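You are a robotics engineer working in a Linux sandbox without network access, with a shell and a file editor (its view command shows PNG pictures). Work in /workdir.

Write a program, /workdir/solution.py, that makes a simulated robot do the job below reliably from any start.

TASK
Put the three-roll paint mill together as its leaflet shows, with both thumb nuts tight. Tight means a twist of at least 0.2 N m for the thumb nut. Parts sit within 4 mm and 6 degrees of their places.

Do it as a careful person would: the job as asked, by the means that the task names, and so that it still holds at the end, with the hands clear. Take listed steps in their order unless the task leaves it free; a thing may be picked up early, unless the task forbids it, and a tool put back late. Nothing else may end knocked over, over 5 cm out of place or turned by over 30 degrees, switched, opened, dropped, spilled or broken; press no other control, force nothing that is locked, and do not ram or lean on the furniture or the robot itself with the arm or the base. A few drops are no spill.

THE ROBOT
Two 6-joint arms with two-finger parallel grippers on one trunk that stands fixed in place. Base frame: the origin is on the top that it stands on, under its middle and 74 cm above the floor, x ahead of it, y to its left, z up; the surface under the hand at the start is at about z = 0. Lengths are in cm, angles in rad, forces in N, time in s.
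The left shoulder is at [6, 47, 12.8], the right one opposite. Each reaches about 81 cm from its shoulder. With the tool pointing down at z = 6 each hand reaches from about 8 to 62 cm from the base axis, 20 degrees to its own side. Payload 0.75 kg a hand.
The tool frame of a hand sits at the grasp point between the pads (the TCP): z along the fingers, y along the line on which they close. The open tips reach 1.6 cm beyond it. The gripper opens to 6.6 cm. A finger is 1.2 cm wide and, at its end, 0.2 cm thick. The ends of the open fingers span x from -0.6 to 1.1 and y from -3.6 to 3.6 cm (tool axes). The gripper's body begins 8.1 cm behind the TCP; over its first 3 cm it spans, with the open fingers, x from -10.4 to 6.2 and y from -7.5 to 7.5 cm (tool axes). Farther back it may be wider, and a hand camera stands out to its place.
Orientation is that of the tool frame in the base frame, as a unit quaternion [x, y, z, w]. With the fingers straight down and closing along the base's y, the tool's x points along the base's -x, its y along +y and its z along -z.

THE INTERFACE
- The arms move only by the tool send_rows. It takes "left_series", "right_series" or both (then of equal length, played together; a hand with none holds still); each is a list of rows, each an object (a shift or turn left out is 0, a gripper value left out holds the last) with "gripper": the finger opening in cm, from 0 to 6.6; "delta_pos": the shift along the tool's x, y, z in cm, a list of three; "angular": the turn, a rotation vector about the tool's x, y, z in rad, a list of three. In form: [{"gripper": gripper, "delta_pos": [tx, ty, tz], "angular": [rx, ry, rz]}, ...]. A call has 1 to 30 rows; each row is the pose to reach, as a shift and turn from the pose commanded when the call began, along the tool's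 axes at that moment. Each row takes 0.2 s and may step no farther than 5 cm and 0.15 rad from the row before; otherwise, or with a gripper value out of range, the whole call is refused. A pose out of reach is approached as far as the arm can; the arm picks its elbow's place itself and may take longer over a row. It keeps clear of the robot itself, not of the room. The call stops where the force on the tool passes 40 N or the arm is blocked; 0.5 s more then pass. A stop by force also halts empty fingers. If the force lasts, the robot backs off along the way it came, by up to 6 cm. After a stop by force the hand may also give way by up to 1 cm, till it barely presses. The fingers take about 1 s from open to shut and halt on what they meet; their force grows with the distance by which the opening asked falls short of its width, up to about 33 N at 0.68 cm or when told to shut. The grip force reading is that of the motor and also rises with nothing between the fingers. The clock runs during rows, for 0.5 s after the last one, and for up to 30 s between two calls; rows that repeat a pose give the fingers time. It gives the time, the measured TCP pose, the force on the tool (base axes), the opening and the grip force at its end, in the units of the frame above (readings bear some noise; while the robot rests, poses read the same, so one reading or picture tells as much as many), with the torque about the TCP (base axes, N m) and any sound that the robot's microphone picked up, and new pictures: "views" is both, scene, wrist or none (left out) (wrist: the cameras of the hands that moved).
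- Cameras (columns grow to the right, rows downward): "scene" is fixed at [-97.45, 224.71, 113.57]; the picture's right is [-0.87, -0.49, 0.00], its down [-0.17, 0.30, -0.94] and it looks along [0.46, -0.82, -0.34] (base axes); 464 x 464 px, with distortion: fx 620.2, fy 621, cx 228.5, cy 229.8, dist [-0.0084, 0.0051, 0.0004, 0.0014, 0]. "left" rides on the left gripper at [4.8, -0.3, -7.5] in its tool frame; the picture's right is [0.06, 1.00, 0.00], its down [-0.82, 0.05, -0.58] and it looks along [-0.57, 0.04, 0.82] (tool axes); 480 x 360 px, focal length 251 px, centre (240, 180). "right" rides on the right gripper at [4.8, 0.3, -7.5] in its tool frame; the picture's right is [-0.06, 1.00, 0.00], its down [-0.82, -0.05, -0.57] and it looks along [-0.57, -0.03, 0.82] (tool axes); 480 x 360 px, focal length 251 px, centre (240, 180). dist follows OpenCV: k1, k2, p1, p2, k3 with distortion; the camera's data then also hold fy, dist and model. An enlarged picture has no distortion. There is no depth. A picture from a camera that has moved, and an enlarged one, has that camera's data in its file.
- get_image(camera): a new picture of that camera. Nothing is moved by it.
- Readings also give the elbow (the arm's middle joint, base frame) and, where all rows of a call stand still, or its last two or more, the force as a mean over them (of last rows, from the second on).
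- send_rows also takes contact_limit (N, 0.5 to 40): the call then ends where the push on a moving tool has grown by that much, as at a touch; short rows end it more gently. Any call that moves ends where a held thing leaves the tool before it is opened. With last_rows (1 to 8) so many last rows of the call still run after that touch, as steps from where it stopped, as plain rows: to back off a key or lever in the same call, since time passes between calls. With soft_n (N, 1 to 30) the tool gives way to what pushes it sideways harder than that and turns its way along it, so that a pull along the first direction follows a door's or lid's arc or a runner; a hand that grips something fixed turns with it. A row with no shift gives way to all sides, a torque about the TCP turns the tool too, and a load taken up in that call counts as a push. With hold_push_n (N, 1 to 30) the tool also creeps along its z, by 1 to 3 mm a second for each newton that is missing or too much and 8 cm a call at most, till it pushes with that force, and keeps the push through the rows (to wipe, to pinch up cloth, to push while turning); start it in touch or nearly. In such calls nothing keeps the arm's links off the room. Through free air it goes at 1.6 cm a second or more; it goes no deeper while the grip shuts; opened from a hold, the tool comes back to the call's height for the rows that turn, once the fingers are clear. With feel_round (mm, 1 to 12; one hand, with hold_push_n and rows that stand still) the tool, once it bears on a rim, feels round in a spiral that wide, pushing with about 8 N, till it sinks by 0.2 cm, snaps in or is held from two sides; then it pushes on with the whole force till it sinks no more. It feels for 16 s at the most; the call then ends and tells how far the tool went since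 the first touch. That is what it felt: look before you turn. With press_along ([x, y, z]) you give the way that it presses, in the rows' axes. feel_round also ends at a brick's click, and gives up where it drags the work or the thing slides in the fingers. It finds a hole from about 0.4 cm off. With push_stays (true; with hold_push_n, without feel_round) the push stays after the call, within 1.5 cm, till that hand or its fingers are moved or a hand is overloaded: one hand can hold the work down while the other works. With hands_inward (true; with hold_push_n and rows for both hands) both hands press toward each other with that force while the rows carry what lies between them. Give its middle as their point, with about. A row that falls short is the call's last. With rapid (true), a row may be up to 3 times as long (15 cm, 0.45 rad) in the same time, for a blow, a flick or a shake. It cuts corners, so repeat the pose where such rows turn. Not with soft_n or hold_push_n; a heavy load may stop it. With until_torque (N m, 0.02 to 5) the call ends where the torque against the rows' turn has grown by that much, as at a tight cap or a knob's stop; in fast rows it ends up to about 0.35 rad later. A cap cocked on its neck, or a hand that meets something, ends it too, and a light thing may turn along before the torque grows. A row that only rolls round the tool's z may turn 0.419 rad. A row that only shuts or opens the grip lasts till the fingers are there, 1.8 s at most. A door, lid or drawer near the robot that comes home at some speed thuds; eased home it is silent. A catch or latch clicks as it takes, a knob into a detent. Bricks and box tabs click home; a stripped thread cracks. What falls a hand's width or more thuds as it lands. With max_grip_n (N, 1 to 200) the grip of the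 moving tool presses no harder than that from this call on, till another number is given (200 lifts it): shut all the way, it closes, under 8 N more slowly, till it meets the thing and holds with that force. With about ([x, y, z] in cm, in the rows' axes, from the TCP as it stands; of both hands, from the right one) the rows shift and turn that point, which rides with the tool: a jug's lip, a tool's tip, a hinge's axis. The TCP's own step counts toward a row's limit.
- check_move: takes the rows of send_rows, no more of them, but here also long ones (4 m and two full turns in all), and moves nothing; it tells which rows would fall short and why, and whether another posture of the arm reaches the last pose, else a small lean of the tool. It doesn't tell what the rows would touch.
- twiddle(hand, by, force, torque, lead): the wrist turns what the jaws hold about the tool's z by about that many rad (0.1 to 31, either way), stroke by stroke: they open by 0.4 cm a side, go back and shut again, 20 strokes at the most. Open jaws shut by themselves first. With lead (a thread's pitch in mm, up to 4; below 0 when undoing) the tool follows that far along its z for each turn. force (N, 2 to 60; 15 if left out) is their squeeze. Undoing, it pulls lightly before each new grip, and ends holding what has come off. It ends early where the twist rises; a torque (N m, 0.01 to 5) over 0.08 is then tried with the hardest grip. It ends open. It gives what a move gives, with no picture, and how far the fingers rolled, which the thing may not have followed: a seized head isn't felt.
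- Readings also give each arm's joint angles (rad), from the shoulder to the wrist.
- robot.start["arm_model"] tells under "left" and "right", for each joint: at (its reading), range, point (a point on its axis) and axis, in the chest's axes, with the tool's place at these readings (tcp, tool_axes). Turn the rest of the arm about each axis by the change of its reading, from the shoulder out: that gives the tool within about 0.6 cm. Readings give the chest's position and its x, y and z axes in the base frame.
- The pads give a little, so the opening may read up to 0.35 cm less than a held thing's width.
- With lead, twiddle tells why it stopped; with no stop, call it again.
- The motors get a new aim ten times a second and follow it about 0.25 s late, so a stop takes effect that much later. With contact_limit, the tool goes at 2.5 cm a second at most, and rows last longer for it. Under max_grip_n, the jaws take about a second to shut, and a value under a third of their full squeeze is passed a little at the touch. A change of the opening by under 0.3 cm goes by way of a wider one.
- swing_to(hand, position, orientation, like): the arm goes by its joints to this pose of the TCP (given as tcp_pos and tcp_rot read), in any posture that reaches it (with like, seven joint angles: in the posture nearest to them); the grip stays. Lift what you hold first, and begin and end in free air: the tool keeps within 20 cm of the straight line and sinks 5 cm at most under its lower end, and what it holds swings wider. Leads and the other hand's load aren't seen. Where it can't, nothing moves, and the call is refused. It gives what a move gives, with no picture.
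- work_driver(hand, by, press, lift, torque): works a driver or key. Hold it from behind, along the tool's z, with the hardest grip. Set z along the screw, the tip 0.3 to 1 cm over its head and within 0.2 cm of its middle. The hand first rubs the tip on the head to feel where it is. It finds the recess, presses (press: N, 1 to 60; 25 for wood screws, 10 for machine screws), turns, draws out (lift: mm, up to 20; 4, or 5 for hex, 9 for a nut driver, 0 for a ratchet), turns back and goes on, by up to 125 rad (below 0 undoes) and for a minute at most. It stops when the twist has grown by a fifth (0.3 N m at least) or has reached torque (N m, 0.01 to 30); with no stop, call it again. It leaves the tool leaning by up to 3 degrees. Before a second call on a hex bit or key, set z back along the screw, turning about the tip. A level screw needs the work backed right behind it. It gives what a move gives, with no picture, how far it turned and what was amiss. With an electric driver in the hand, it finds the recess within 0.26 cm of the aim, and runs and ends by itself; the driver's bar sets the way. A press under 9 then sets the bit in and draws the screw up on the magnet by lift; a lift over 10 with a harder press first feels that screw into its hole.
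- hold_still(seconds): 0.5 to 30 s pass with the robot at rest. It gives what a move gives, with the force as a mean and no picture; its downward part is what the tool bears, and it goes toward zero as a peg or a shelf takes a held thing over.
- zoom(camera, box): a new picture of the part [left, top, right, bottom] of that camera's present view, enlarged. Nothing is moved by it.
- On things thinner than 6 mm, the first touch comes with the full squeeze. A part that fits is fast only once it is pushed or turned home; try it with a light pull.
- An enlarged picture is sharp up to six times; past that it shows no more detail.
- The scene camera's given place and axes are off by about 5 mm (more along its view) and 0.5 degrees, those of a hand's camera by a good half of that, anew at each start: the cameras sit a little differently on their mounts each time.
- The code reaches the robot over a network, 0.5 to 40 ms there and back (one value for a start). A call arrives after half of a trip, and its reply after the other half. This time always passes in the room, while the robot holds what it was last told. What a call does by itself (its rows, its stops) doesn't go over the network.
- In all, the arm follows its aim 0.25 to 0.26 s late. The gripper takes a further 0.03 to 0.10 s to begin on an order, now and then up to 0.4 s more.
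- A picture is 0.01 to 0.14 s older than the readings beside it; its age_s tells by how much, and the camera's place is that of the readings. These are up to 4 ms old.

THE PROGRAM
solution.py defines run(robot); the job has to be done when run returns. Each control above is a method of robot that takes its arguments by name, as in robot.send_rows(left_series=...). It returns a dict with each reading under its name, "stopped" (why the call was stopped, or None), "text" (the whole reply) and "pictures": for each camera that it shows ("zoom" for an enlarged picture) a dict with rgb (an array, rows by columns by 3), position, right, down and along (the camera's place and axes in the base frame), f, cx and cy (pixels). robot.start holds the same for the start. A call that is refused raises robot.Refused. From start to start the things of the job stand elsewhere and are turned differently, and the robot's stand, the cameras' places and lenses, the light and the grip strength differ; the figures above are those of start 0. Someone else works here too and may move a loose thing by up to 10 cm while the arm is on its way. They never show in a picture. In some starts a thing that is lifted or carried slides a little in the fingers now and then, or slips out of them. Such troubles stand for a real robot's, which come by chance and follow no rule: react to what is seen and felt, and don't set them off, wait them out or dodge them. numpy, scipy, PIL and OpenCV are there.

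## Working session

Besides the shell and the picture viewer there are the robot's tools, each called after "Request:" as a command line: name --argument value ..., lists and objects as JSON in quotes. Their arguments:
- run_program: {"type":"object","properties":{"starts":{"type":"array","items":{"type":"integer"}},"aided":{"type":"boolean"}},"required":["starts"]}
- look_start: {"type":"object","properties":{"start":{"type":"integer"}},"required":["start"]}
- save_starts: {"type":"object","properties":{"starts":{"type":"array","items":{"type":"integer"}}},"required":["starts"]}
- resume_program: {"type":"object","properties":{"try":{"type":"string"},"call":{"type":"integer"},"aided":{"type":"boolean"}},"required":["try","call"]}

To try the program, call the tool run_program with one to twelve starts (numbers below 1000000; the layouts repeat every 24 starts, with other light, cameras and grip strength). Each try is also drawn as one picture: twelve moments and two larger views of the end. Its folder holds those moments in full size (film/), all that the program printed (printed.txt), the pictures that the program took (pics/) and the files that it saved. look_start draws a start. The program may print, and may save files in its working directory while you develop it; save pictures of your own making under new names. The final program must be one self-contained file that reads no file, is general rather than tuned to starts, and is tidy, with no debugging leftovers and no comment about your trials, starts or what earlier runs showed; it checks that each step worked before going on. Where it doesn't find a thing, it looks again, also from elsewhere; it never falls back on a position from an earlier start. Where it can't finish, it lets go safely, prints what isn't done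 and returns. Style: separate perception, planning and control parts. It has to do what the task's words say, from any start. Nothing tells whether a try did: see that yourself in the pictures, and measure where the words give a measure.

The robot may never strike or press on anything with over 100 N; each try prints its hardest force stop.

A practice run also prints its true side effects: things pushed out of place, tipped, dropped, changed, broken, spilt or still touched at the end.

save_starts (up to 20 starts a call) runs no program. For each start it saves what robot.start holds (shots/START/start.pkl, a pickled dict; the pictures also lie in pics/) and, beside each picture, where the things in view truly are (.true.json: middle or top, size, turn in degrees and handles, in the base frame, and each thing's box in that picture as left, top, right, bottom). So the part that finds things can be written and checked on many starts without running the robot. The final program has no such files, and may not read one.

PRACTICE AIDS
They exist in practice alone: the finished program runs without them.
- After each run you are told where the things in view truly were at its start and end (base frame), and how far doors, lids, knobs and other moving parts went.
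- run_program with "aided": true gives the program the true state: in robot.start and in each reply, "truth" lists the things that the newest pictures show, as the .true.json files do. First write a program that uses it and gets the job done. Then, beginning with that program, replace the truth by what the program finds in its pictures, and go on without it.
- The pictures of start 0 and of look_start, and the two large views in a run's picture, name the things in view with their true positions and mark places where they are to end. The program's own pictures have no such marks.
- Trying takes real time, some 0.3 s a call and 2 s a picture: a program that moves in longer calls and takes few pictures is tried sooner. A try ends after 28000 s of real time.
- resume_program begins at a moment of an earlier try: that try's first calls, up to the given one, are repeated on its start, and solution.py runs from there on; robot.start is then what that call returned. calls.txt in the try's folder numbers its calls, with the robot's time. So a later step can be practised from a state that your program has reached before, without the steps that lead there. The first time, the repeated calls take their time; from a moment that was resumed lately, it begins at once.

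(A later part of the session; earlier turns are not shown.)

```bash
cd /workdir; cat src/a_head.py src/c_parts.py
```

```text
"""Assemble the three-roll paint mill with a two-armed robot.

Lengths are in cm and angles in rad.  Poses are 4 x 4 matrices.

  Geometry    poses and small helpers
  Models      the shapes of the mill, its parts and the fingers
  Perception  edge fits of these shapes to the pictures of the hand cameras
  Planning    arm kinematics, collision checks and the choice of grasps
  Control     arm motion, picking and placing, and the leaflet's steps
"""
import functools
import itertools

import cv2
import numpy as np
from scipy import ndimage
from scipy.spatial import ConvexHull
from scipy.spatial.distance import cdist
from scipy.spatial.transform import Rotation


class Trouble(Exception):
    """A step did not work; the message says what was seen or felt."""


# ======================================================================================
# Geometry
# ======================================================================================

X, Y, Z = np.eye(3)
DEG = np.pi / 180


def unit(v):
    v = np.asarray(v, float)
    return v / (np.linalg.norm(v, axis=-1, keepdims=True) + 1e-12)


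def skew(v):
    return np.array([[0, -v[2], v[1]], [v[2], 0, -v[0]], [-v[1], v[0], 0.0]])


def rot(vector):
    """The rotation matrix of a rotation vector."""
    angle = np.sqrt(np.dot(vector, vector))
    if angle < 1e-9:
        return np.eye(3)
    k = skew(np.asarray(vector) / angle)
    return np.eye(3) + np.sin(angle) * k + (1 - np.cos(angle)) * k @ k


def rotvec(matrix):
    """The rotation vector of a rotation matrix."""
    v = 0.5 * np.array([matrix[2, 1] - matrix[1, 2], matrix[0, 2] - matrix[2, 0], matrix[1, 0] - matrix[0, 1]])
    sine, cosine = np.sqrt(v @ v), 0.5 * (matrix[0, 0] + matrix[1, 1] + matrix[2, 2] - 1)
    if cosine < -0.99:
        return Rotation.from_matrix(matrix).as_rotvec()
    return v * (np.arctan2(sine, cosine) / sine) if sine > 1e-9 else v


def pose(position=(0, 0, 0), rotation=None):
    out = np.eye(4)
    out[:3, 3] = position
    if rotation is not None:
        out[:3, :3] = rotation
    return out


def inv(p):
    return pose(-p[:3, :3].T @ p[:3, 3], p[:3, :3].T)


def apply(p, points):
    return np.asarray(points, float) @ p[:3, :3].T + p[:3, 3]


def shifted(p, shift):
    """The pose moved along the outer axes."""
    return pose(p[:3, 3] + shift, p[:3, :3])


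def to_pose(step):
    """The pose of a six-vector (shift, rotation vector)."""
    return pose(step[:3], rot(step[3:]))


def to_step(p):
    return np.concatenate([p[:3, 3], rotvec(p[:3, :3])])


def between(a, b, share):
    """The pose that lies this share of the way from a to b."""
    return a @ to_pose(share * to_step(inv(a) @ b))


def gap(a, b):
    """Distance and angle between two poses."""
    step = to_step(inv(a) @ b)
    return np.linalg.norm(step[:3]), np.linalg.norm(step[3:])


def adjoint(p):
    """Carries a small step in the axes of p over to the outer axes."""
    r = p[:3, :3]
    return np.block([[r, skew(p[:3, 3]) @ r], [np.zeros((3, 3)), r]])


def spread(shift, turn_deg):
    """Covariance of a small step, from one or three deviations each of shift and turn."""
    return np.diag(np.concatenate([np.ones(3) * shift, np.ones(3) * np.asarray(turn_deg) * DEG]) ** 2)


def carry(covariance, p):
    """A covariance given in the axes of p, in the outer axes."""
    a = adjoint(p)
    return a @ covariance @ a.T


def wrap(angle, period=2 * np.pi):
    return (angle + period / 2) % period - period / 2


def heading(p):
    return np.arctan2(p[1, 0], p[0, 0])


DOWN = np.diag([-1.0, 1.0, -1.0])


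SLIDES, LIFTS, MOUNTS = range(3)


class Grip:
    """A way to hold a part.

    tool    the tool's pose in the part's axes
    width   what the fingers hold between them
    use     whether it only slides the part, also lifts it, or also mounts it
    spare   how much wider the fingers may be open
    droop   how far the part's far end may sink
    """

    def __init__(self, tool, width, cost=0.0, use=MOUNTS, spare=2.0, droop=0.0):
        self.tool, self.width, self.cost, self.use, self.spare, self.droop = tool, width, cost, use, spare, droop


def pinch(point, closing, approach, depth, width, lean=0.0, cost=0.0, **more):
    """A grip in which the fingertips reach `depth` past a point, and lean about the line on which they close."""
    axes = np.column_stack([np.cross(closing, approach), closing, approach]) @ rot(Y * lean)
    return Grip(pose(point, axes) @ pose((-FINGER_MIDDLE, 0, depth - FINGERTIP)), width, cost + abs(lean), **more)


class Kind:
    """A kind of part.

    seats     its places in the mill, in the order of the leaflet
    turns     the turns that leave it as it is
    grips     the ways to hold it
    way_in    from where it is pushed to its seat, in the mill's axes
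    fall      how far above its seat it may be let go
    detour    the shifts from its seat by which it comes there, if not from straight above
    """

    def __init__(self, name, shape, seats, turns, grips, way_in, fall=0.0, detour=()):
        self.name, self.shape, self.seats, self.turns, self.grips = name, shape, seats, turns, list(grips)
        self.way_in, self.fall, self.detour, self.points = np.array(way_in, float), fall, detour, shape.wire(0.8)
        self.matters = 1 - np.abs(unit(rotvec(turns[1][:3, :3]))) if len(turns) > 2 else np.ones(3)


def turns_about(axis, degrees):
    return [pose(rotation=rot(axis * angle * DEG)) for angle in degrees]


SIDES, LEANS = (-1, 1), np.array([0, -15, 15, -30, 30]) * DEG


def roll_grips(left_gear, right_gear, balance):
    """A roll is held round its body.  Where the fingers can't get round that, it is lifted by the
    faces of a gear, or slid by a spindle."""
    for turn, side in itertools.product(turns_about(Y, (0, -15, 15, -30, 30)), SIDES):
        across, down, cost = turn[:3, 0] * side, -turn[:3, 2], 1.5 * abs(turn[0, 2])
        for lean in (0, -15, 15, -28, 28, -38, 38):
            yield pinch(Y * balance, across, down, 0.7, 4.0, lean * DEG, cost)
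        for end, gear in zip(SIDES, (right_gear, left_gear)):
            yield pinch(Y * end * 2.8, across, down, 0.7, 4.0, 0.0, cost + 1.0, use=LIFTS)
            for aside in (0, -1.2, 1.2) if gear else ():
                yield pinch(apply(turn, (aside, end * 7.135, 0)), Y * side, down, 0.2 if aside else -0.7, 0.79,
                            0.0, cost + 1.5, use=LIFTS, spare=1.4, droop=2.0)
            for lean in (15, 30):
                yield pinch(Y * end * (7.135 if gear else 5.95), across, down, 0.5, 2 * gear[0] if gear else 1.2,
                            -lean * side * end * DEG, cost, use=SLIDES)


def comb_grips():
    for side, lean in itertools.product(SIDES, LEANS):
        for x in (2.1, -2.05):
            yield pinch((x, 0, 2.25), Y * side, -Z, 0.38, 1.6, lean, 0.5 * (side * x < 0) + 0.6 * (x > 0))
        for x in (-4.1, 0, 4.1):
            yield pinch((x, 0, 2.25), Y * side, -Z, 0.8, 1.6, lean, 0.2 * abs(x), use=LIFTS)


def nut_grips():
    for turn, lean in itertools.product(turns_about(Z, range(0, 360, 30)), (0, -20, 20, -40, 40)):
        yield pinch((0, 0, 1.0), turn[:3, 1], -Z, 0.7 - abs(lean) / 200, 2.56, lean * DEG, use=LIFTS if lean else MOUNTS)


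def hopper_grips():
    """Across its top, or else by one wall."""
    for side, lean in itertools.product(SIDES, LEANS):
        yield pinch((0, side * 1.5, 3.9), X * side, -Z, 0.8, 4.6, lean)
        for wall in SIDES:
            slope = rot(Y * wall * 0.2)
            yield pinch((0, wall * 4.23, 3.5), Y * side, -Z, 0.5, 0.24, lean, 1.0)
            yield pinch((wall * 2.08, 0, 3.5), slope[:, 0] * side, -slope[:, 2], 0.5, 0.23, lean, 1.0, use=LIFTS, spare=1.4)


def chute_grips():
    for side, lean, wall, x in itertools.product(SIDES, LEANS, SIDES, (-3.8, -6, -1.2)):
        yield pinch((x, wall * 4.36, 0.7), Y * side, -Z, 0.5, 0.28, lean, 0.2 * abs(x + 3.8), use=MOUNTS if x == -3.8 else LIFTS)


def crank_grips():
    for side, lean in itertools.product(SIDES, LEANS[:3]):
        yield pinch((0, -1.0, 0), X * side, -Z, 0.6, 2.2, lean, 0.5 * (side < 0))


def roll_kind(name, left_gear, right_gear, slot, balance):
    return Kind(name, roll_shape(left_gear, right_gear), [pose((slot * PITCH, 0, ROLL_HEIGHT))],
                turns_about(Y, (0, -15, 15, -30, 30)), roll_grips(left_gear, right_gear, balance), (0, 0, 6.2), 1.9)


TWO_GEAR_ROLL = roll_kind("two-gear roll", (2.72, BLACK), (1.46, BRASS), 0, 0.4)
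BRASS_GEAR_ROLL = roll_kind("brass-gear roll", None, (2.72, BRASS), 1, -0.7)
BLACK_GEAR_ROLL = roll_kind("black-gear roll", (1.46, BLACK), None, -1, 0.3)
COMB = Kind("bearing comb", comb_shape(), [pose((0, y, COMB_TOP - 2.6)) for y in (COMB_Y, -COMB_Y)], [pose()],
            comb_grips(), (0, 0, 2.6), 0.5)
NUT = Kind("thumb nut", nut_shape(), [pose((STUD_X, y, COMB_TOP)) for y in (COMB_Y, -COMB_Y)],
           turns_about(Z, range(0, 360, 30)), nut_grips(), (0, 0, 1.6))
HOPPER = Kind("hopper", hopper_shape(), [pose((PIN_X, 0, COMB_TOP - 1.14))], turns_about(Z, (0, 180)),
              hopper_grips(), (0, 0, 2.0))
CHUTE = Kind("apron chute", chute_shape(), [pose(CHUTE_PIN, rot(-Y * CHUTE_SLOPE))], [pose()], chute_grips(), (0, 0, 3.3))
CRANK = Kind("crank", crank_shape(), [pose(DRIVE)], [pose()], crank_grips(), (0, -2.9, 0),
             detour=[(0, 5, 10), (0, -4.4, 10), (0, -4.4, 0)])
ROLLS = [TWO_GEAR_ROLL, BRASS_GEAR_ROLL, BLACK_GEAR_ROLL]
LEAFLET_ORDER = [*ROLLS, COMB, NUT, HOPPER, CHUTE, CRANK]

# What else the arms must keep off: the robot's own mast and arm bases, and the walls of the room's
# corner, which are given in the mill's axes.
TRUNK = Shape([Cylinder(2, 0, 8.5, 4.7, BLACK),
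               Polyhedron([(x + dx, y, z) for x, z in ((0, 8), (-16, 60)) for dx in (-2.5, 2.5) for y in (-2.5, 2.5)],
                          BLACK)])
ARM_BASE = Shape([Cylinder(2, -12.8, -11.8, 10.5, BLACK), Cylinder(2, -11.8, 4, 6.8, BLACK),
                  box((-19, 0), (-5.5, 5.5), (-12.8, -4.5), BLACK)])
WALLS = Shape([box((-200, 200), (-100, -60.5), (0, 200), TABLE), box((43, 100), (-200, 200), (0, 200), TABLE)])

# The leaflet leans back from its foot, which runs along y, and stands on a flap.
BOARD = Shape([prism(1, -21, 21, [(0, 0), (13.3, 26.5), (13.6, 26.5), (0.3, 0)], PAPER)])
LEAFLET = Shape([prism(1, -21, 21, [(0, 0), (13.3, 26.5), (19.3, 0)], PAPER)])
CRANK_ON_POST = Shape(CRANK.shape.solids + POST.solids)
```

```bash
cd /workdir; cat src/f_planning.py src/fa_grasps.py
```

```text
# ======================================================================================
# Planning: what stands where, and ways round it
# ======================================================================================


class Thing:
    """A part: loose at `place`, in the mill at `seat` (in the mill's axes), or in a hand."""

    def __init__(self, kind, place):
        self.kind, self.place, self.seat, self.held = kind, place, None, False

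    @property
    def centre(self):
        return apply(self.place, self.kind.shape.centre)


class World:
    """What is known of the bench."""

    def __init__(self, calibration):
        self.calibration, self.things = calibration, []
        self.frame_found, self.post, self.leaflet, self.clutter, self.tries = False, None, None, None, []
        self.robot = [(TRUNK, pose())] + [(ARM_BASE, pose(k.shoulder)) for k in calibration.linkages.values()]

    def place_of(self, thing):
        return thing.place if thing.seat is None else self.calibration.frame() @ thing.seat

    def grounded(self, kind, place):
        """A part's pose, raised if it would be sunk in the bench or in the frame's foot."""
        points = apply(inv(self.calibration.frame()) @ place, kind.points)
        foot = FRAME.solids[0].corners
        over_foot = ((points > foot.min(0) + 0.5) & (points < foot.max(0) - 0.5))[:, :2].all(1)
        return shifted(place, max(0, (over_foot * foot[:, 2].max() - points[:, 2]).max()) * Z)

    def tried(self, arm, tool):
        """How often an arm has tried to take or put a part with its tool about there."""
        return sum(other is arm and np.less(gap(tool, place), (2.0, 0.3)).all() for other, place in self.tries)

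    def loose(self, kind=None):
        return [t for t in self.things if t.seat is None and not t.held and kind in (None, t.kind)]

    def scene(self, without=()):
        """The shapes and poses of all known things that are not in a hand."""
        scene = [(t.kind.shape, self.place_of(t)) for t in self.things if not t.held and t not in without]
        fixed = [(FRAME, self.calibration.frame() if self.frame_found else None), (POST, self.post), (LEAFLET, self.leaflet)]
        return scene + [(shape, place) for shape, place in fixed if place is not None and shape not in without] + self.robot

    def obstacles(self, without=()):
        """The scene and the walls.  Till the leaflet is found, all of the bench's rear is avoided."""
        rear = [(LEAFLET, pose((46, y, 0))) for y in (-21, 21)] if self.leaflet is None else []
        return self.scene(without) + rear + [(WALLS, self.calibration.frame())] * self.frame_found


class Room:
    """Tells how much room one arm has, with the other arm at `beside`, or else parked."""

    LINK_RADII = np.array([4.0, 4.0, 4.5, 6.0] + [4.0] * 8)
    FOOT_GUARD = 13.0  # the robot lets no hand come nearer than this to the foot of an arm
    FAR = 4.0

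    def __init__(self, world, arm, opening=None, load=None, without=(), beside=None):
        """load is the points of a held part, in the tool's axes."""
        self.linkage, self.clutter = arm.linkage, world.clutter
        self.obstacles = [(shape, inv(place), apply(place, shape.centre)) for shape, place in world.obstacles(without)]
        self.hand = hand_points(round(arm.opening if opening is None else opening, 1))
        self.points = self.hand if load is None else np.vstack([self.hand, load])
        self.feet = np.array([[*one.linkage.shoulder[:2], 2.0] for one in (arm, arm.other)])
        _, _, wrist, tool = chain = arm.other.linkage.chain(arm.other.parking if beside is None else beside)
        self.other = np.vstack([self.link_points(arm.other.linkage, *chain[:3]),
                                apply(tool, HAND_BODY.corners), np.linspace(wrist, tool[:3, 3], 5)])

    @staticmethod
    def link_points(linkage, corner, elbow, wrist):
        return np.vstack([np.linspace(linkage.shoulder, corner, 7)[3:], np.linspace(elbow, wrist, 8)])

    def __call__(self, joints):
        corner, elbow, wrist, tool = self.linkage.chain(joints)
        links, carried = self.link_points(self.linkage, corner, elbow, wrist), apply(tool, self.points)
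        room = min(cdist(carried, links[:4]).min() - self.LINK_RADII[0],
                   cdist(carried[:len(self.hand)], self.feet).min() - self.FOOT_GUARD)
        return min(room, self.around(np.vstack([carried, links]), np.r_[np.zeros(len(carried)), self.LINK_RADII]))

    def of_hand(self, tool):
        return self.around(apply(tool, self.points), np.zeros(len(self.points)))

    def around(self, points, radius):
        """The room round some balls."""
        room = min(self.FAR, points[:, 2].min(), (cdist(points, self.other).min(1) - radius).min() - self.LINK_RADII[0])
        for shape, inward, centre in self.obstacles:
            near = np.flatnonzero(((points - centre) ** 2).sum(1) < (shape.radius + radius + room) ** 2)
            if len(near):
                distance = shape.distance(apply(inward, points[near]), radius[near] + room)
                room = min(room, (distance - radius[near]).min())
        return room if self.clutter is None else min(room, (self.clutter.distance(points) - radius).min())


JOINT_REACH = np.array([55, 55, 45, 20, 20, 12])


def joint_distance(a, b):
    """About how far a point of the arm moves at most between two joint vectors."""
    return np.linalg.norm((b - a) * JOINT_REACH, axis=-1)


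def joint_line(a, b, stride):
    """Joint vectors from a (left out) to b, a stride apart at most."""
    return np.linspace(a, b, 1 + max(1, int(np.ceil(joint_distance(a, b) / stride))))[1:]


def grow_trees(start, goal, allowed, draws):
    """A path of allowed joint vectors, from two trees that grow toward the draws and each other, or None."""
    def grow(tree, aim, most):
        path = min(tree, key=lambda path: joint_distance(path[-1], aim))
        for joints in joint_line(path[-1], aim, 1.5)[:most]:
            if not allowed(joints):
                break
            path = path + [joints]
        tree.append(path)
        return path

    trees = [[start]], [[goal]]
    for turn, draw in enumerate(draws):
        first = grow(trees[turn % 2], draw, 10)
        second = grow(trees[1 - turn % 2], first[-1], None)
        if joint_distance(first[-1], second[-1]) < 1e-6:
            return second + first[::-1] if turn % 2 else first + second[::-1]
    return None


def plan_route(room, start, goal):
    """Waypoints from start to goal in joint space, with as wide a berth as can be found, or None."""
    ends, random = [(q, room(q) - 0.2) for q in (start, goal)], np.random.default_rng(0)

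    def allowed(joints):
        needed = min([margin] + [least + 0.12 * margin * joint_distance(joints, end) for end, least in ends])
        return room(joints) > needed

    def draws(count):
        yield goal
        for scatter in np.linspace(0.15, 0.9, count):
            joints = start + random.uniform(-0.1, 1.1) * (goal - start)
            joints += scatter * random.normal(size=6) * [0.5, 0.5, 0.7, 0.3, 0.7, 0.5]
            if joints[4] > 0 and room.linkage.solve(room.linkage.tool(joints), 0.05) is not None:
                yield joints

    for margin, count in ((2.0, 200), (1.0, 300), (0.4, 600)):
        path, route = grow_trees(start, goal, allowed, draws(count)), [start]
        while path:
            k = next((k for k in range(len(path) - 1, 0, -3) if all(map(allowed, joint_line(route[-1], path[k], 1.5)))), 0)
            route, path = route + [path[k]], path[k + 1:]
        if len(route) > 1:
            return route[1:]
    return None


SIGHT_LINE = unit([-0.3, 0, 1])


def plan_viewpoint(room, mount, point, distance, spin=0.0, lean=0.0):
    """Joints from which the hand's camera has a point above the fingertips in its picture.

    The tool is to lean outward from the shoulder and spin about its own axis about as much as asked."""
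    away = point - room.linkage.shoulder
    outward, choices = np.arctan2(away[1], away[0]), []
    for tilt, toward, turn, scale in itertools.product((0, -0.3, 0.3, 0.55, 0.8), (0, -0.9, 0.9),
                                                       np.arange(-2.4, 2.5, 0.4), (1, 1.25)):
        axes = rot(Z * (outward + toward)) @ rot(-Y * tilt) @ rot(Z * (turn - toward)) @ DOWN
        cost = abs(turn - spin) + 3 * abs(tilt - lean) + abs(toward) + 5 * (scale - 1)
        choices.append((cost, pose(point - axes @ (mount[:3, 3] + scale * distance * SIGHT_LINE), axes)))
    for _, tool in sorted(choices, key=lambda choice: choice[0]):
        joints = room.linkage.solve(tool, 0.1)
        if joints is not None and room(joints) > 3.0:
            return joints
    return None
# ======================================================================================
# Planning: how to take a part and where to put it
# ======================================================================================

HOVER, RETREAT, RELEASE, SKIM = 6.0, 3.5, 0.5, 0.5


def slant(tool):
    return np.arccos(np.clip(-tool[2, 2], -1, 1))


def line_room(room, start, end, count=4):
    """The least room on a straight move; far below zero where it is out of reach."""
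    path = [room.linkage.solve(between(start, end, share), 0.06) for share in np.linspace(0, 1, count)]
    return -9.0 if any(joints is None for joints in path) else min(map(room, path))


class Take:
    """How an arm takes a part: the grip, the opening on the way in, and the shifts that lead out."""

    def __init__(self, arm, grip, opening, way_out, cost):
        self.arm, self.grip, self.opening, self.way_out, self.cost = arm, grip, opening, way_out, cost


class Transfer:
    """A take, and where the part goes: to a seat, short of which it is let go if the fingers have
    no room there, or else to a place on the bench."""

    def __init__(self, take, seat=None, short=0.0, place=None):
        self.take, self.seat, self.short, self.place = take, seat, short, place


def ways_out(world, thing):
    """Ways to lift a part, the simplest first.  One that lies under something is first drawn aside."""
    if thing.kind is CRANK and gap(thing.place, world.post)[0] < 1:
        off = thing.place[:3, :3] @ CRANK.way_in
        return [[off, off + 5 * Z]]
    sides = [length * rot(Z * (heading(thing.place) + angle))[:, 0]
             for length in (1.5, 3, 4.5) for angle in np.arange(8) * np.pi / 4]
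    return ([[height * Z] for height in (5, 8, 11, 14)]
            + [[side + 0.3 * Z, side + height * Z] for side in sides for height in (5, 13)])


def plan_way_out(world, arm, thing, grip):
    tool = thing.place @ grip.tool
    room = Room(world, arm, grip.width, apply(inv(grip.tool), thing.kind.points), [thing])
    least = min(0, line_room(room, tool, tool, 1)) - 0.15
    for clear, way in itertools.product((1.2, 0.4), ways_out(world, thing)):
        poses = [tool] + [shifted(tool, shift) for shift in way]
        if line_room(room, poses[-1], poses[-1], 1) > clear + grip.droop and all(
                line_room(room, a, b, 2 + int(gap(a, b)[0] / 0.8)) > least for a, b in itertools.pairwise(poses)):
            return way
    return None


def plan_take(world, arm, thing, grip, lifting=True):
    """How an arm can take a part with a grip, or None.  A lack of room adds to the cost."""
    tool = thing.place @ grip.tool
    shut = line_room(Room(world, arm, grip.width, without=[thing]), tool, tool, 1)
    choices = []
    for spare in (spare for spare in (2.0, 1.4, 0.9) if spare <= grip.spare and shut > -0.1):
        opening = min(FULL_OPENING, grip.width + spare)
        least = min(shut, line_room(Room(world, arm, opening, without=[thing]), tool, tool @ pose(-Z * HOVER), 6))
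        if least > -0.1:
            choices.append((2 * max(0, 0.5 - least) + 10 * max(0, 0.05 - least) + 0.3 * (2.0 - spare), opening))
        if least >= min(shut, 0.5):
            break
    way_out = choices and (plan_way_out(world, arm, thing, grip) if lifting else [SKIM * Z])
    if not way_out:
        return None
    cost, opening = min(choices)
    return Take(arm, grip, opening, way_out, cost + 0.3 * (len(way_out) - 1) + world.tried(arm, tool))


def plan_put(world, arm, thing, grip, seat):
    """How far short of a seat the part has to be let go; None if the hand can't put it there."""
    frame, kind = world.calibration.frame(), thing.kind
    tool, way = frame @ seat @ grip.tool, frame[:3, :3] @ kind.way_in
    room = Room(world, arm, grip.width + RELEASE, without=[thing])
    for short in np.arange(0, kind.fall + 0.01, 0.1):
        end = shifted(tool, short * unit(way))
        if line_room(room, end, end, 1) > -0.05:
            least = min(line_room(room, end, shifted(tool, way + 1.5 * Z), 5), line_room(room, end, end @ pose(-Z * RETREAT)))
            return short if least > -0.05 else None
    return None


def plan_transfer(world, arms, thing, seat, limit=np.inf):
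    """The cheapest way for one hand to take a part and put it in a seat, or None."""
    kind, choices = thing.kind, []
    for arm, grip in itertools.product(arms, kind.grips):
        take = thing.place @ grip.tool
        if grip.use == MOUNTS and slant(take) < 1.0 and arm.linkage.solve(take, 0.06) is not None:
            for turn in kind.turns:
                put = world.calibration.frame() @ seat @ turn @ grip.tool
                joints = arm.linkage.solve(put, 0.06)
                if joints is not None:
                    strain = 0.05 * abs(joints[5]) + 2 * max(0, 0.9 - joints[2]) + 0.5 * world.tried(arm, put)
                    choices.append((grip.cost + slant(take) + slant(put) + strain, arm, grip, seat @ turn))
    best, takes = None, {}
    for cost, arm, grip, turned in sorted(choices, key=lambda choice: choice[0]):
        if cost >= limit:
            break
        if (arm, grip) not in takes:
            takes[arm, grip] = plan_take(world, arm, thing, grip)
        take = takes[arm, grip]
        short = plan_put(world, arm, thing, grip, turned) if take and cost + take.cost < limit else None
        if short is not None and cost + take.cost + 0.5 * short < limit:
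            best, limit = Transfer(take, turned, short), cost + take.cost + 0.5 * short
    return best


def free_places(world, thing, arms):
    """Poses in which a part can rest on the bench, the handiest for these arms and roomiest first."""
    shape, frame = thing.kind.shape, world.calibration.frame()
    cells = np.stack(np.meshgrid(np.arange(-4, 72), np.arange(-70, 44), [1.5], indexing="ij"), -1).reshape(76, 114, 3)
    points = cells.reshape(-1, 3)
    free = np.min([points[:, 0] - 2, world.clutter.distance(points) - 1.5]
                  + [other.distance(apply(inv(place), points), 5) for other, place in world.obstacles([thing])]
                  + [kind.shape.distance(apply(inv(frame @ kind.seats[0]), points + 2 * Z), 5) for kind in (CHUTE, CRANK)],
                  axis=0).reshape(cells.shape[:2])
    spots = cells[12:-12:2, 12:-12:2].reshape(-1, 3) * [1, 1, 0]
    stretch = np.max([np.abs(np.linalg.norm(spots - arm.linkage.shoulder * [1, 1, 0], axis=1) - 36) for arm in arms], axis=0)
    choices = []
    for yaw in np.arange(12) * np.pi / 6:
        rest = pose(rotation=rot(Z * yaw)) @ resting(shape)
        index = np.round(spots[:, None] + apply(rest, thing.kind.points) - cells[0, 0]).astype(int)
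        room = free[index[..., 0], index[..., 1]].min(1)
        choices += [(max(stretch[k], 12) - 3 * min(room[k], 4), shifted(rest, spots[k])) for k in np.flatnonzero(room > 1.5)]
    return [place for _, place in sorted(choices, key=lambda choice: choice[0])]


def plan_set_down(world, arms, thing, seat, takes):
    """A place on the bench to which one of these takes can bring a part, and from which it can be mounted."""
    takers = {take.arm for take in takes}
    mounter = min(arms, key=lambda arm: np.linalg.norm(arm.linkage.shoulder - (world.calibration.frame() @ seat)[:3, 3]))
    rooms = [Room(world, take.arm, take.grip.width + RELEASE, without=[thing]) for take in takes]
    before, tried = thing.place, 0
    for place in free_places(world, thing, {mounter} if mounter in takers else takers | {mounter})[:600]:
        for take, room in zip(takes, rooms):
            tool = place @ take.grip.tool
            if tried < 25 and slant(tool) < 0.9 and line_room(room, tool, tool @ pose(-Z * HOVER)) > 0.1:
                thing.place, tried = place, tried + 1
                onward = plan_transfer(world, arms, thing, seat, 1.5 + 0.15 * tried)
                thing.place = before
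                if onward:
                    return Transfer(take, place=place)
                break
    return None


def handy_takes(world, arms, thing, lifting=True):
    """The best few takes of a part, with any grip."""
    choices = [(grip.cost + slant(thing.place @ grip.tool), arm, grip) for arm in arms for grip in thing.kind.grips
               if grip.use >= lifting and slant(thing.place @ grip.tool) < 1.0
               and arm.linkage.solve(thing.place @ grip.tool, 0.06) is not None]
    takes = []
    for cost, arm, grip in sorted(choices, key=lambda choice: choice[0]):
        take = len(takes) < 8 and plan_take(world, arm, thing, grip, lifting)
        if take:
            takes.append((cost + take.cost, take))
    return [take for cost, take in sorted(takes, key=lambda entry: entry[0]) if cost < min(c for c, _ in takes) + 0.8]


def plan_relay(world, arms, thing, seat):
    """How to carry a part to a better place on the bench, or None."""
    takes = handy_takes(world, arms, thing)
    return plan_set_down(world, arms, thing, seat, takes) if takes else None


def plan_slide(world, arms, thing):
    """How to slide a part a little way, to where it can be lifted, or None."""
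    takes, before, middle = handy_takes(world, arms, thing, False), thing.place, pose(thing.centre)
    rooms = [Room(world, take.arm, take.opening, apply(inv(take.grip.tool), thing.kind.points), [thing]) for take in takes]
    best, limit = None, 2.0
    for length, way, yaw in itertools.product((2, 3.5, 5), np.arange(8) * np.pi / 4, LEANS):
        place = shifted(middle @ pose(rotation=rot(Z * yaw)) @ inv(middle) @ before, length * rot(Z * way)[:, 0])
        for take, room in zip(takes, rooms):
            start, end = (shifted(one, 2 * SKIM * Z) @ take.grip.tool for one in (before, place))
            if line_room(room, start, end, 6) > min(0.2, line_room(room, start, start, 1) - 0.1) \
                    and line_room(room, end, end, 1) > 0.3:
                thing.place = place
                cost = min([onward.cost for onward in handy_takes(world, arms, thing)], default=np.inf)
                thing.place = before
                if cost + 0.1 * length + abs(yaw) < limit:
                    best, limit = Transfer(take, place=place), cost + 0.1 * length + abs(yaw)
                break
        if limit < 0.1 * length + 0.5:
            break
    return best


def on_frame(world, thing):
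    """Whether a loose part lies in the mill's frame, where the rolls would shut it in."""
    return (np.abs(apply(inv(world.calibration.frame()), thing.centre) - FRAME.centre)[:2] < FRAME.half[:2] - 1).all()


def plan_twist(linkage, axis, hold, roll):
    """The joints that have the tool at `hold` in these axes, turned about their z till the wrist has this roll."""
    angle = 0.0
    for _ in range(3):
        joints = linkage.solve(axis @ pose(rotation=rot(Z * angle)) @ hold, roll_free=True)
        if joints is None:
            raise Trouble("the stud is out of the arm's reach")
        angle += joints[5] - roll
    return joints
```

```bash
cd /workdir; cat src/c_models.py src/e_kinematics.py; cat dev/trace.py dev/rec.py dev/build.py dev/ck.sh
```

```text
# The mill's own axes: the origin is on the bench under the middle slot, x runs from the front
# (chute) to the rear (drive shaft), y to the side away from the crank, z up.
PITCH, SLOT, CHEEK_IN, CHEEK_OUT, CHEEK_TOP, ROLL_HEIGHT = 4.1, 0.645, 4.85, 6.41, 9.62, 7.16
STUD_X, PIN_X, COMB_Y, COMB_TOP = -2.05, 2.265, 5.63, 10.38
DRIVE = np.array([8.0, -8.87, 7.19])
CHUTE_PIN, CHUTE_SLOPE = np.array([-7.035, 0, 5.87]), 29 * DEG


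def frame_shape():
    solids = [box((-11.55, 9.86), (-8.49, 8.49), (0, 1), BLUE),
              box((-10.67, -10.24), (-3.1, 3.1), (1, 3.3), BLUE, 0.5),
              Cylinder(1, -3.1, 3.1, 0.22, BLUE, (-10.455, 0, 3.35), 0.5),
              Cylinder(1, -CHEEK_IN, CHEEK_IN, 0.69, STEEL, DRIVE),
              Cylinder(1, -CHEEK_OUT, -6.76, 0.69, STEEL, DRIVE, 0),
              Cylinder(1, -6.76, -7.66, 1.27, BRASS, DRIVE, 0.2),
              Cylinder(1, -7.66, DRIVE[1], 0.89, STEEL, DRIVE),
              box(DRIVE[0] + np.array([-0.48, 0.48]), (DRIVE[1], -11.06), DRIVE[2] + np.array([-0.48, 0.48]), STEEL, 0.3)]
    stations = [-8.51, -7.48, -6.59, -5.81] + [x + side for x in (-PITCH, 0, PITCH) for side in (-SLOT, SLOT)]
    stations += [5.77, 9.42]
    heights = [7.08, 5.47, 7.08] + [CHEEK_TOP, 6.56] * 3 + [CHEEK_TOP, 8.52]
    for side in (-1, 1):
        solids += [box(xs, (side * CHEEK_IN, side * CHEEK_OUT), (1, top), BLUE)
                   for xs, top in zip(itertools.pairwise(stations), heights)]
        solids += [Cylinder(2, CHEEK_TOP, 11.17, 0.4, STEEL, (STUD_X, side * COMB_Y, 0))]
        solids += [Cylinder(2, 1, 1.45, 0.485, STEEL, (x, side * 7.55, 0), 0.3) for x in (-10.08, 8.8)]
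    return Shape(solids)


def roll_shape(left_gear, right_gear):
    """A roll along y.  A gear is (radius, material) or None."""
    solids = [Cylinder(1, -4.5, 4.5, 2.0, GRANITE), Cylinder(1, -4.6, 4.6, 1.89, STEEL)]
    for side, gear in ((1, left_gear), (-1, right_gear)):
        solids.append(Cylinder(1, side * 4.6, side * (7.7 if gear else 6.6), 0.6, STEEL))
        if gear:
            solids.append(Cylinder(1, side * 6.74, side * 7.53, *gear, trust=0.4))
    return Shape(solids)


def comb_shape():
    return Shape([box((-5.6, 5.6), (-0.8, 0.8), (1.84, 2.6), BLUE),
                  Cylinder(2, 2.6, 3.66, 0.3, STEEL, (PIN_X, 0, 0), 2.0),
                  Cylinder(2, 2.6, 2.61, 0.48, HOLE, (STUD_X, 0, 0), 2.0)]
                 + [box((x - 0.555, x + 0.555), (-0.795, 0.795), (0, 1.84), BRASS) for x in (-PITCH, 0, PITCH)])


def nut_shape():
    return Shape([Cylinder(2, 0.5, 1.5, 1.16, BRASS), Cylinder(2, 0.5, 1.33, 1.25, BRASS, trust=0.4),
                  Cylinder(2, 0, 0.5, 0.8, BRASS, trust=0.3), Cylinder(2, 1.5, 1.51, 0.425, HOLE)])


def hopper_shape():
    wall, length, low, high, top = 0.235, 4.35, 1.49, 2.3, 4.0
    solids = []
    for s in (-1, 1):
        solids += [prism(1, wall - length, length - wall,
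                         [(s * low, 0), (s * (low - wall), 0), (s * high, top), (s * (high - wall), top)], SHEET),
                   prism(1, s * (length - wall), s * length, [(-low, 0), (low, 0), (-high, top), (high, top)], SHEET),
                   box((-0.89, 0.89), (s * length, s * 6.5), (1.13, 1.39), SHEET),
                   Cylinder(2, 1.39, 1.4, 0.4, HOLE, (0, s * COMB_Y, 0))]
    return Shape(solids)


def chute_shape():
    """The origin is on the axis of the pins."""
    solids = [box((-7.0, 0.8), (-4.5, 4.5), (-0.42, -0.11), SHEET)]
    for s in (-1, 1):
        solids += [box((-7.0, 0.39), (s * 4.22, s * 4.5), (-0.11, 1.39), SHEET), Cylinder(1, s * 4.5, s * 6.6, 0.4, STEEL)]
    return Shape(solids)


def crank_shape():
    """The origin is in the hub's inner face; y points toward the mill and the arm hangs down."""
    return Shape([Cylinder(1, -2.0, 0, 1.1, BLUE), box((-0.6, 0.6), (-0.88, -0.21), (-4.97, -0.9), BLUE),
                  Cylinder(1, -4.7, -0.88, 0.77, WOOD, (0, 0, -4.43), 0.4),
                  box((-0.56, 0.56), (-2.01, 0.01), (-0.56, 0.56), HOLE, 0.5)])


def post_shape():
    """The wooden post on which the crank waits, in the crank's axes."""
    return Shape([box((-0.89, 0.89), (0.02, 1.38), (-6.48, 1.5), WOOD), box((-2, 2), (-1.2, 2), (-7.25, -6.48), WOOD)])


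FRAME, POST = frame_shape(), post_shape()

# The hand, in the tool's axes.  A finger is given by its sections: z, x from and to, and y from
# and to, measured outward from the pad.
FULL_OPENING, FINGERTIP, FINGER_MIDDLE = 6.6, 1.6, 0.4
FINGER_SECTIONS = [(FINGERTIP, 0.0, 0.98, -0.03, 0.12), (-2.0, -1.6, 1.58, 0.46, 2.07), (-3.3, -2.2, 2.3, 0.6, 2.8),
                   (-4.7, -2.8, 2.8, 0.75, 3.0), (-7.3, -2.4, 2.2, 0.9, 3.0)]
HAND_BODY = Shape([box((-2.4, 3.3), (-7.6, 7.6), (-10, -7.2), BLACK), box((3.3, 6.2), (-1.3, 1.3), (-9.6, -7.3), BLACK),
                   box((-10.5, -3), (-2.8, 2.8), (-14.2, -9.2), BLACK), box((-3.2, 3), (-3, 3), (-20, -10), BLACK)])


@functools.lru_cache(None)
def finger_shape(opening):
    solids = []
    for side in (-1, 1):
        rings = [[(x, side * (opening / 2 + y), z) for x in (x0, x1) for y in (y0, y1)]
                 for z, x0, x1, y0, y1 in FINGER_SECTIONS]
        solids += [Polyhedron(a + b, BLACK, trust=float(a is rings[0])) for a, b in itertools.pairwise(rings)]
    return Shape(solids)


@functools.lru_cache(None)
def hand_points(opening):
    """Points on the fingers and the gripper's body, for collision checks.  The fingers' shape is
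    generous, for masking them in pictures; they are a tenth slimmer."""
    fingers = finger_shape(opening)
    fine, coarse = fingers.wire(0.45), fingers.wire(1.2)
    points = np.vstack([fine[fine[:, 2] > -2], coarse[coarse[:, 2] <= -2]])
    points[:, 1] = 0.9 * points[:, 1] + 0.05 * opening * np.sign(points[:, 1])
    return np.vstack([points, HAND_BODY.wire(2.0)])
# ======================================================================================
# Planning: the arm's kinematics and their calibration
# ======================================================================================

UPPER_ARM, FOREARM, HAND_LENGTH = np.array([5.955, 0, 30.0]), 30.0, 19.97


class Linkage:
    """One arm's six joints.  The angles are the robot's, with the left arm's signs turned round."""

    def __init__(self, start, hand):
        model = start["arm_model"][hand]
        self.shoulder = np.array(start["chest position"]) + np.array(model["point"][1]) @ start["chest axes"]
        side = 1 if hand == "right" else -1
        self.signs = np.array([side, 1, 1, side, 1, side])
        self.low, self.high = np.delete(np.array(model["range"]), 2, 0).T

    def chain(self, joints):
        """The corner of the upper arm, the elbow, the wrist and the tool's pose."""
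        upper = rot(Z * joints[0]) @ rot(Y * joints[1])
        fore = upper @ rot(Y * joints[2])
        hand = fore @ rot(Z * joints[3]) @ rot(Y * joints[4]) @ rot(Z * joints[5])
        elbow = self.shoulder + upper @ UPPER_ARM
        wrist = elbow + FOREARM * fore[:, 2]
        return elbow - UPPER_ARM[0] * upper[:, 0], elbow, wrist, pose(wrist + HAND_LENGTH * hand[:, 2], hand)

    def tool(self, joints):
        return self.chain(joints)[3]

    def solve(self, tool, margin=0.0, roll_free=False):
        """The joints for a pose, with the elbow up and the wrist bent down, or None."""
        wrist = tool[:3, 3] - HAND_LENGTH * tool[:3, 2] - self.shoulder
        upper, crook = np.linalg.norm(UPPER_ARM), np.arctan2(UPPER_ARM[0], UPPER_ARM[2])
        cosine = (wrist @ wrist - upper ** 2 - FOREARM ** 2) / (2 * upper * FOREARM)
        if abs(cosine) >= 1:
            return None
        bend, turn = np.arccos(cosine), np.arctan2(wrist[1], wrist[0])
        lift = (np.arctan2(np.hypot(wrist[0], wrist[1]), wrist[2]) - crook
                - np.arctan2(FOREARM * np.sin(bend), upper + FOREARM * cosine))
        rest = (rot(Z * turn) @ rot(Y * (lift + bend + crook))).T @ tool[:3, :3]
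        joints = np.array([turn, lift, bend + crook, np.arctan2(rest[1, 2], rest[0, 2]),
                           np.arccos(np.clip(rest[2, 2], -1, 1)), np.arctan2(rest[2, 1], -rest[2, 0])])
        in_range = ((joints > self.low + margin) & (joints < self.high - margin))[:6 - roll_free].all()
        well_posed = bend > 0.15 + 2 * margin and joints[4] > 0.2 + margin and abs(joints[3]) < 1.8 - margin
        return joints if in_range and well_posed else None


class Calibration:
    """A Kalman filter for what the readings miss: each arm's joint offsets and camera mount, and
    the place of the bolted frame, which is the landmark that they are learnt from."""

    OFFSET_SPREAD = np.array([1, 1, 1, 2.5, 2.5, 2.5]) * DEG
    DRIFT = 0.03 * DEG
    LOOK_NOISE = spread(0.03, 0.1)

    def __init__(self, start, hands):
        self.linkages = {hand: Linkage(start, hand) for hand in hands}
        self.first = {hand: 3 + 12 * k for k, hand in enumerate(hands)}
        self.mounts = {hand: inv(reading_pose(start, hand)) @ camera_pose(start["pictures"][hand]) for hand in hands}
        arm_spread = np.r_[self.OFFSET_SPREAD, [0.3] * 3, [0.3 * DEG] * 3]
        self.state = np.zeros(3 + 12 * len(hands))
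        self.covariance = np.diag(np.r_[3, 3, 0.3, np.tile(arm_spread, len(hands))] ** 2)

    def offsets(self, hand):
        return self.state[self.first[hand]:][:6]

    def mount(self, hand, state=None):
        state = self.state if state is None else state
        return self.mounts[hand] @ to_pose(state[self.first[hand] + 6:][:6])

    def camera(self, hand, reading, state=None):
        state = self.state if state is None else state
        return self.linkages[hand].tool(reading + state[self.first[hand]:][:6]) @ self.mount(hand, state)

    def frame(self, state=None):
        x, y, yaw = (self.state if state is None else state)[:3]
        return pose((x, y, 0), rot(Z * yaw))

    def place_frame(self, frame):
        self.state[:3] = frame[0, 3], frame[1, 3], heading(frame)

    def loosen(self, hand, amount):
        """Allow for a change of the offsets, as a new load or posture brings it."""
        index = self.first[hand] + np.arange(6)
        self.covariance[index, index] += np.square(amount)

    def expect(self, sighting):
        """A pose that depends on the state, its derivative and its covariance."""
        middle = sighting(self.state)
        slope = np.column_stack([to_step(inv(middle) @ sighting(self.state + 1e-5 * unit_step)) / 1e-5
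                                 for unit_step in np.eye(len(self.state))])
        return middle, slope, slope @ self.covariance @ slope.T + carry(self.LOOK_NOISE, inv(middle))

    def learn(self, sighting, fit):
        """Take in a fit of such a pose that had the expected one as its prior."""
        prior = self.state.copy()
        for _ in range(3):
            middle, slope, doubt = self.expect(sighting)
            gain = self.covariance @ slope.T @ np.linalg.inv(doubt)
            self.state = prior + gain @ (to_step(inv(middle) @ fit.place) + slope @ (self.state - prior))
        values, vectors = np.linalg.eigh(self.covariance - gain @ (doubt - fit.covariance) @ gain.T)
        self.covariance = vectors * np.maximum(values, 1e-10) @ vectors.T


def reading_pose(reply, hand):
    return pose(reply[hand + "_tcp_pos"], Rotation.from_quat(reply[hand + "_tcp_rot"]).as_matrix())
import sys
def _t(name,near=None):
    L=[t for t in LOG[-1][2].get('truth') or [] if t['name']==TRUE_NAMES[name]]
    if near is not None: L.sort(key=lambda t:np.linalg.norm(np.array(t['centre'])-near))
    return ('%s y%d t%d'%(L[0]['centre'],L[0]['yaw'],L[0]['tilt']) if L else '-')
def _call(): return len(LOG)-1+BASE[0]
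BASE=[0]; OUT=open('trace.txt','w',buffering=1)
def say(*a): print('%d'%_call(),*a,file=OUT)
_print=print
def print(*a,**k):
    if 'file' not in k:
        say('>>>',*a)
        if not str(a[0]).startswith('In place'): _print(_call(),*a,**k)
    else: _print(*a,**k)
def wrap_method(cls,name,after=None,before=None):
    f=getattr(cls,name)
    def g(self,*a,**k):
        b=before(self,*a,**k) if before else None
        r=f(self,*a,**k)
        if after: after(self,r,b,*a,**k)
        return r
    setattr(cls,name,g)
def yawof(k,p): return wrap(heading(p)-(np.pi/2 if k is not CRANK else -np.pi/2))/DEG
LAST=[None]
_seek=seek_shape
def seek_shape(shape,guess,cov,views,others=(),**kw):
    f=_seek(shape,guess,cov,views,others,**kw); LAST[0]=(shape,guess,f,others,f.place.copy()); return f
def lastfit(tag):
    shape,guess,f,others,pl=LAST[0]; d=to_step(inv(guess@pose(shape.centre))@pl@pose(shape.centre))
    names={k.shape:k.name for k in LEAFLET_ORDER}; names.update({FRAME:'frame',POST:'post'})
    note('fit',tag2=tag,shape=names.get(shape),guess=guess,place=pl,others=[(names[s],p) for s,p in others if s in names],**VIEW[0])
    return 's%.2f n%d d%s %s'%(f.score,f.count,d[:3],np.degrees(d[3:]).round(1))
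VIEW=[None]
def _looked(arm,s,b,*a,**k):
    s.call=len(LOG)-len(s.views); VIEW[0]=dict(call=s.call,nviews=len(s.views),gains=arm.gains,opening=arm.opening,mount=arm.calibration.mount(arm.hand),camera=s.camera())
wrap_method(Arm,'look',_looked)
def _sent(arm,r,b,*a,**k):
    if r: say('   STOP',r[:160],arm.reply[arm.hand+'_wrist_force'])
    for key,v in arm.reply.items():
        if key not in START[0] and key not in ('truth','pictures') and 'allow a turn' not in key and 'mean' not in key and 'stop' not in key: say('   NOTE',key[:80],str(v)[:90])
wrap_method(Arm,'send',_sent)
wrap_method(Cell,'fit_frame',lambda c,r,b,arm,s,least=0.45,seen_at=None: least<0.4 and say('   frame',r,lastfit('frame')))
wrap_method(Cell,'survey',lambda c,r,b,*a: say('SURVEY',[(t.kind.name[:5],t.centre.round().tolist()) for t in c.world.loose()],c.calibration.state[:3]))
def _refind(c,r,b,th,sights,reach):
    if reach==16 or not r or gap(b,th.place)[0]>1.5: say('  refind' if reach==16 else '  neighbour',th.kind.name,r,'m%.2f'%MERIT[0],th.centre,'y%d'%yawof(th.kind,th.place),'moved %.1f'%gap(b,th.place)[0],'true',_t(th.kind.name,th.centre))
MERIT=[0]
wrap_method(Pattern,'search',lambda p,r,b,*a,**k: MERIT.__setitem__(0,r.merit if r else 0))
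wrap_method(Cell,'refind',_refind,lambda c,th,*a: th.place.copy())
wrap_method(Handler,'measure',lambda c,f,b,arm,th,d: say('   measure',lastfit('measure'),'a%.2f'%f.agreement,apply(f.place,th.kind.shape.centre),'y%d'%yawof(th.kind,f.place),'true',_t(th.kind.name,apply(f.place,th.kind.shape.centre))))
def _held(c,r,b,arm,d):
    k=arm.held.kind; p=arm.tool@arm.in_hand; e=apply(p,k.shape.centre); say('   held',lastfit('held'),'w',arm.opening,e,'y%d'%yawof(k,p),'true',_t(k.name,e))
wrap_method(Handler,'fit_held',_held)
wrap_method(Handler,'take',None,lambda c,th,t: say('TAKE',th.kind.name,t.arm.hand,'slant %d'%(slant(th.place@t.grip.tool)/DEG),'at',apply(t.grip.tool,(0.4,0,1.6)),'open',t.opening,'cost %.1f'%t.cost,'out',np.array(t.way_out).round(1).tolist()))
wrap_method(Handler,'seat',None,lambda c,arm,tr: say(' SEAT short %.1f'%tr.short))
wrap_method(Handler,'set_down',None,lambda c,arm,p: say(' SET DOWN',p[:3,3]))
wrap_method(Handler,'misfit',lambda c,r,b,*a: say('   misfit left %.2f across %.2f angle %.1f'%(r[0],r[1],r[2]/DEG)))
AIM=[None]
wrap_method(Handler,'feel_in',lambda *a: AIM.__setitem__(0,None),lambda c,arm,aim,*a: AIM.__setitem__(0,aim))
wrap_method(Arm,'trace',lambda arm,r,b,poses,**k: AIM[0] is not None and say('    rub' if len(poses)>5 else '    push',(poses[-1]@arm.in_hand-AIM[0])[:3,3],'->',(arm.tool@arm.in_hand-AIM[0])[:3,3],arm.reply[arm.hand+'_wrist_force']))
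wrap_method(Handler,'stroke',lambda c,r,b,arm,hold,h,roll,**k: (k or h<0.5) and say('   stroke h%.1f'%h,'q6 %.2f'%arm.joints[5],(arm.tool@inv(hold)-c.stud)[:3,3],'w',arm.opening,'T',arm.twist,arm.reply[arm.hand+'_wrist_force']))
wrap_method(Handler,'tightness',lambda c,r,b,arm: say('  tightness %.2f'%r))
def _ck(c,kind,seat=None):
    n=sum(t.seat is not None for t in c.world.things); w=c.world
    if any(a.held for a in c.arms) or (n,kind) in DONE: return
    DONE.add((n,kind))
    pickle.dump(dict(start=START[0],state=c.calibration.state,cov=c.calibration.covariance,post=w.post,leaf=w.leaflet,clutter=w.clutter.__dict__,
        things=[(t.kind.name,t.place,t.seat) for t in w.things],arms=[(a.slack,a.reply,a.gains) for a in c.arms],call=_call()),open(f'ck{n}{"" if kind else "c"}.pkl','wb'))
    say('CHECKPOINT',n,'call',_call())
Job.ATTEMPTS=3
DONE=set(); START=[None]
wrap_method(Job,'mount',None,_ck); wrap_method(Job,'clear_frame',None,lambda c:_ck(c,None))
def restore(robot,path):
    d=pickle.load(open('/workdir/runs/'+path+'.pkl','rb')); robot.start=START[0]=d['start']; c=Job(robot); BASE[0]=d['call']; w=c.world
    c.calibration.state,c.calibration.covariance=d['state'],d['cov']; w.post=d['post']; w.frame_found=True; w.leaflet=d['leaf']; w.clutter=Clutter.__new__(Clutter); w.clutter.__dict__=d['clutter']
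    for n,p,s in d['things']:
        t=Thing([k for k in LEAFLET_ORDER if k.name==n][0],p); t.seat=s; w.things.append(t)
    for a,(sl,rep,g) in zip(c.arms,d['arms']): a.slack=sl; a.read(rep); a.gains=g
    return c
_run=run
@recorded
def run(robot):
    START[0]=robot.start; _run(robot)
import pickle, time, traceback
np.set_printoptions(suppress=True, precision=2, linewidth=200)
LOG=[]; TRUTH={}; NOTES=[]
class Recorder:
    def __init__(s, robot):
        s._r=robot; s.start=robot.start; s.Refused=robot.Refused; s._keep('start',{},robot.start)
    def _keep(s,name,kw,r):
        d={k:v for k,v in r.items() if k!='pictures'}
        d['pictures']={c:{k:v for k,v in p.items() if k!='rgb'} for c,p in (r.get('pictures') or {}).items()}
        LOG.append((name,kw,d))
        for t in r.get('truth') or []:
            c=np.array(t['centre']); L=TRUTH.setdefault(t['name'],[])
            if t['name'] in('bearing comb','thumb nut'): L[:]=[o for o in L if np.linalg.norm(c-o['centre'])>1.5]+[t]
            else: L[:]=[t]
    def __getattr__(s,name):
        def call(**kw):
            r=getattr(s._r,name)(**kw); s._keep(name,kw,r); return r
        return call
def note(tag,**kw): NOTES.append((len(LOG)-1,tag,kw))
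TRUE_NAMES={'two-gear roll':'two-gear roll','brass-gear roll':'brass-gear roll','black-gear roll':'black-gear roll','bearing comb':'bearing comb','thumb nut':'thumb nut','hopper':'steel hopper','apron chute':'steel apron chute','crank':'roll mill crank'}
def true_pose(kind,t):
    return pose(t['centre'],rot(Z*np.radians(t['yaw']+(90 if kind is not CRANK else -90))))@pose(-kind.shape.centre)
def last_truth(kind,near=None):
    L=[t for t in LOG[-1][2].get('truth') or [] if t['name']==TRUE_NAMES[kind.name]]
    if near is not None: L.sort(key=lambda t:np.linalg.norm(np.array(t['centre'])-near))
    return L[0] if L else None
def fmt(p): return '%s %s'%(p[:3,3],np.degrees(rotvec(p[:3,:3])).round(1))
def recorded(f):
    def run(robot):
        t=time.process_time()
        try: f(Recorder(robot))
        except Exception: print(traceback.format_exc()[-330:]); open('error.txt','w').write(traceback.format_exc())
        finally: pickle.dump((LOG,NOTES),open('log.pkl','wb')); print('cpu %.0f'%(time.process_time()-t))
    return run
import sys,glob
src=''.join(open(f).read().rstrip('\n')+'\n\n\n' for f in sorted(glob.glob('/workdir/src/*.py'))).rstrip('\n')+'\n'
for f in sys.argv[1:]: src+='\n\n'+open('/workdir/dev/'+f+'.py').read()
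open('/workdir/solution.py','w').write(src)
#!/bin/bash
# dev/ck.sh RUN N [extra tails] : build a solution.py that goes on from a checkpoint
echo "CK='$1/ck$2'" > /workdir/dev/ckname.py; r=$1; n=$2; shift; shift
cd /workdir; python3 dev/build.py rec trace ckname res "$@"; grep "CHECKPOINT ${n%c} " runs/$r/trace.txt
```

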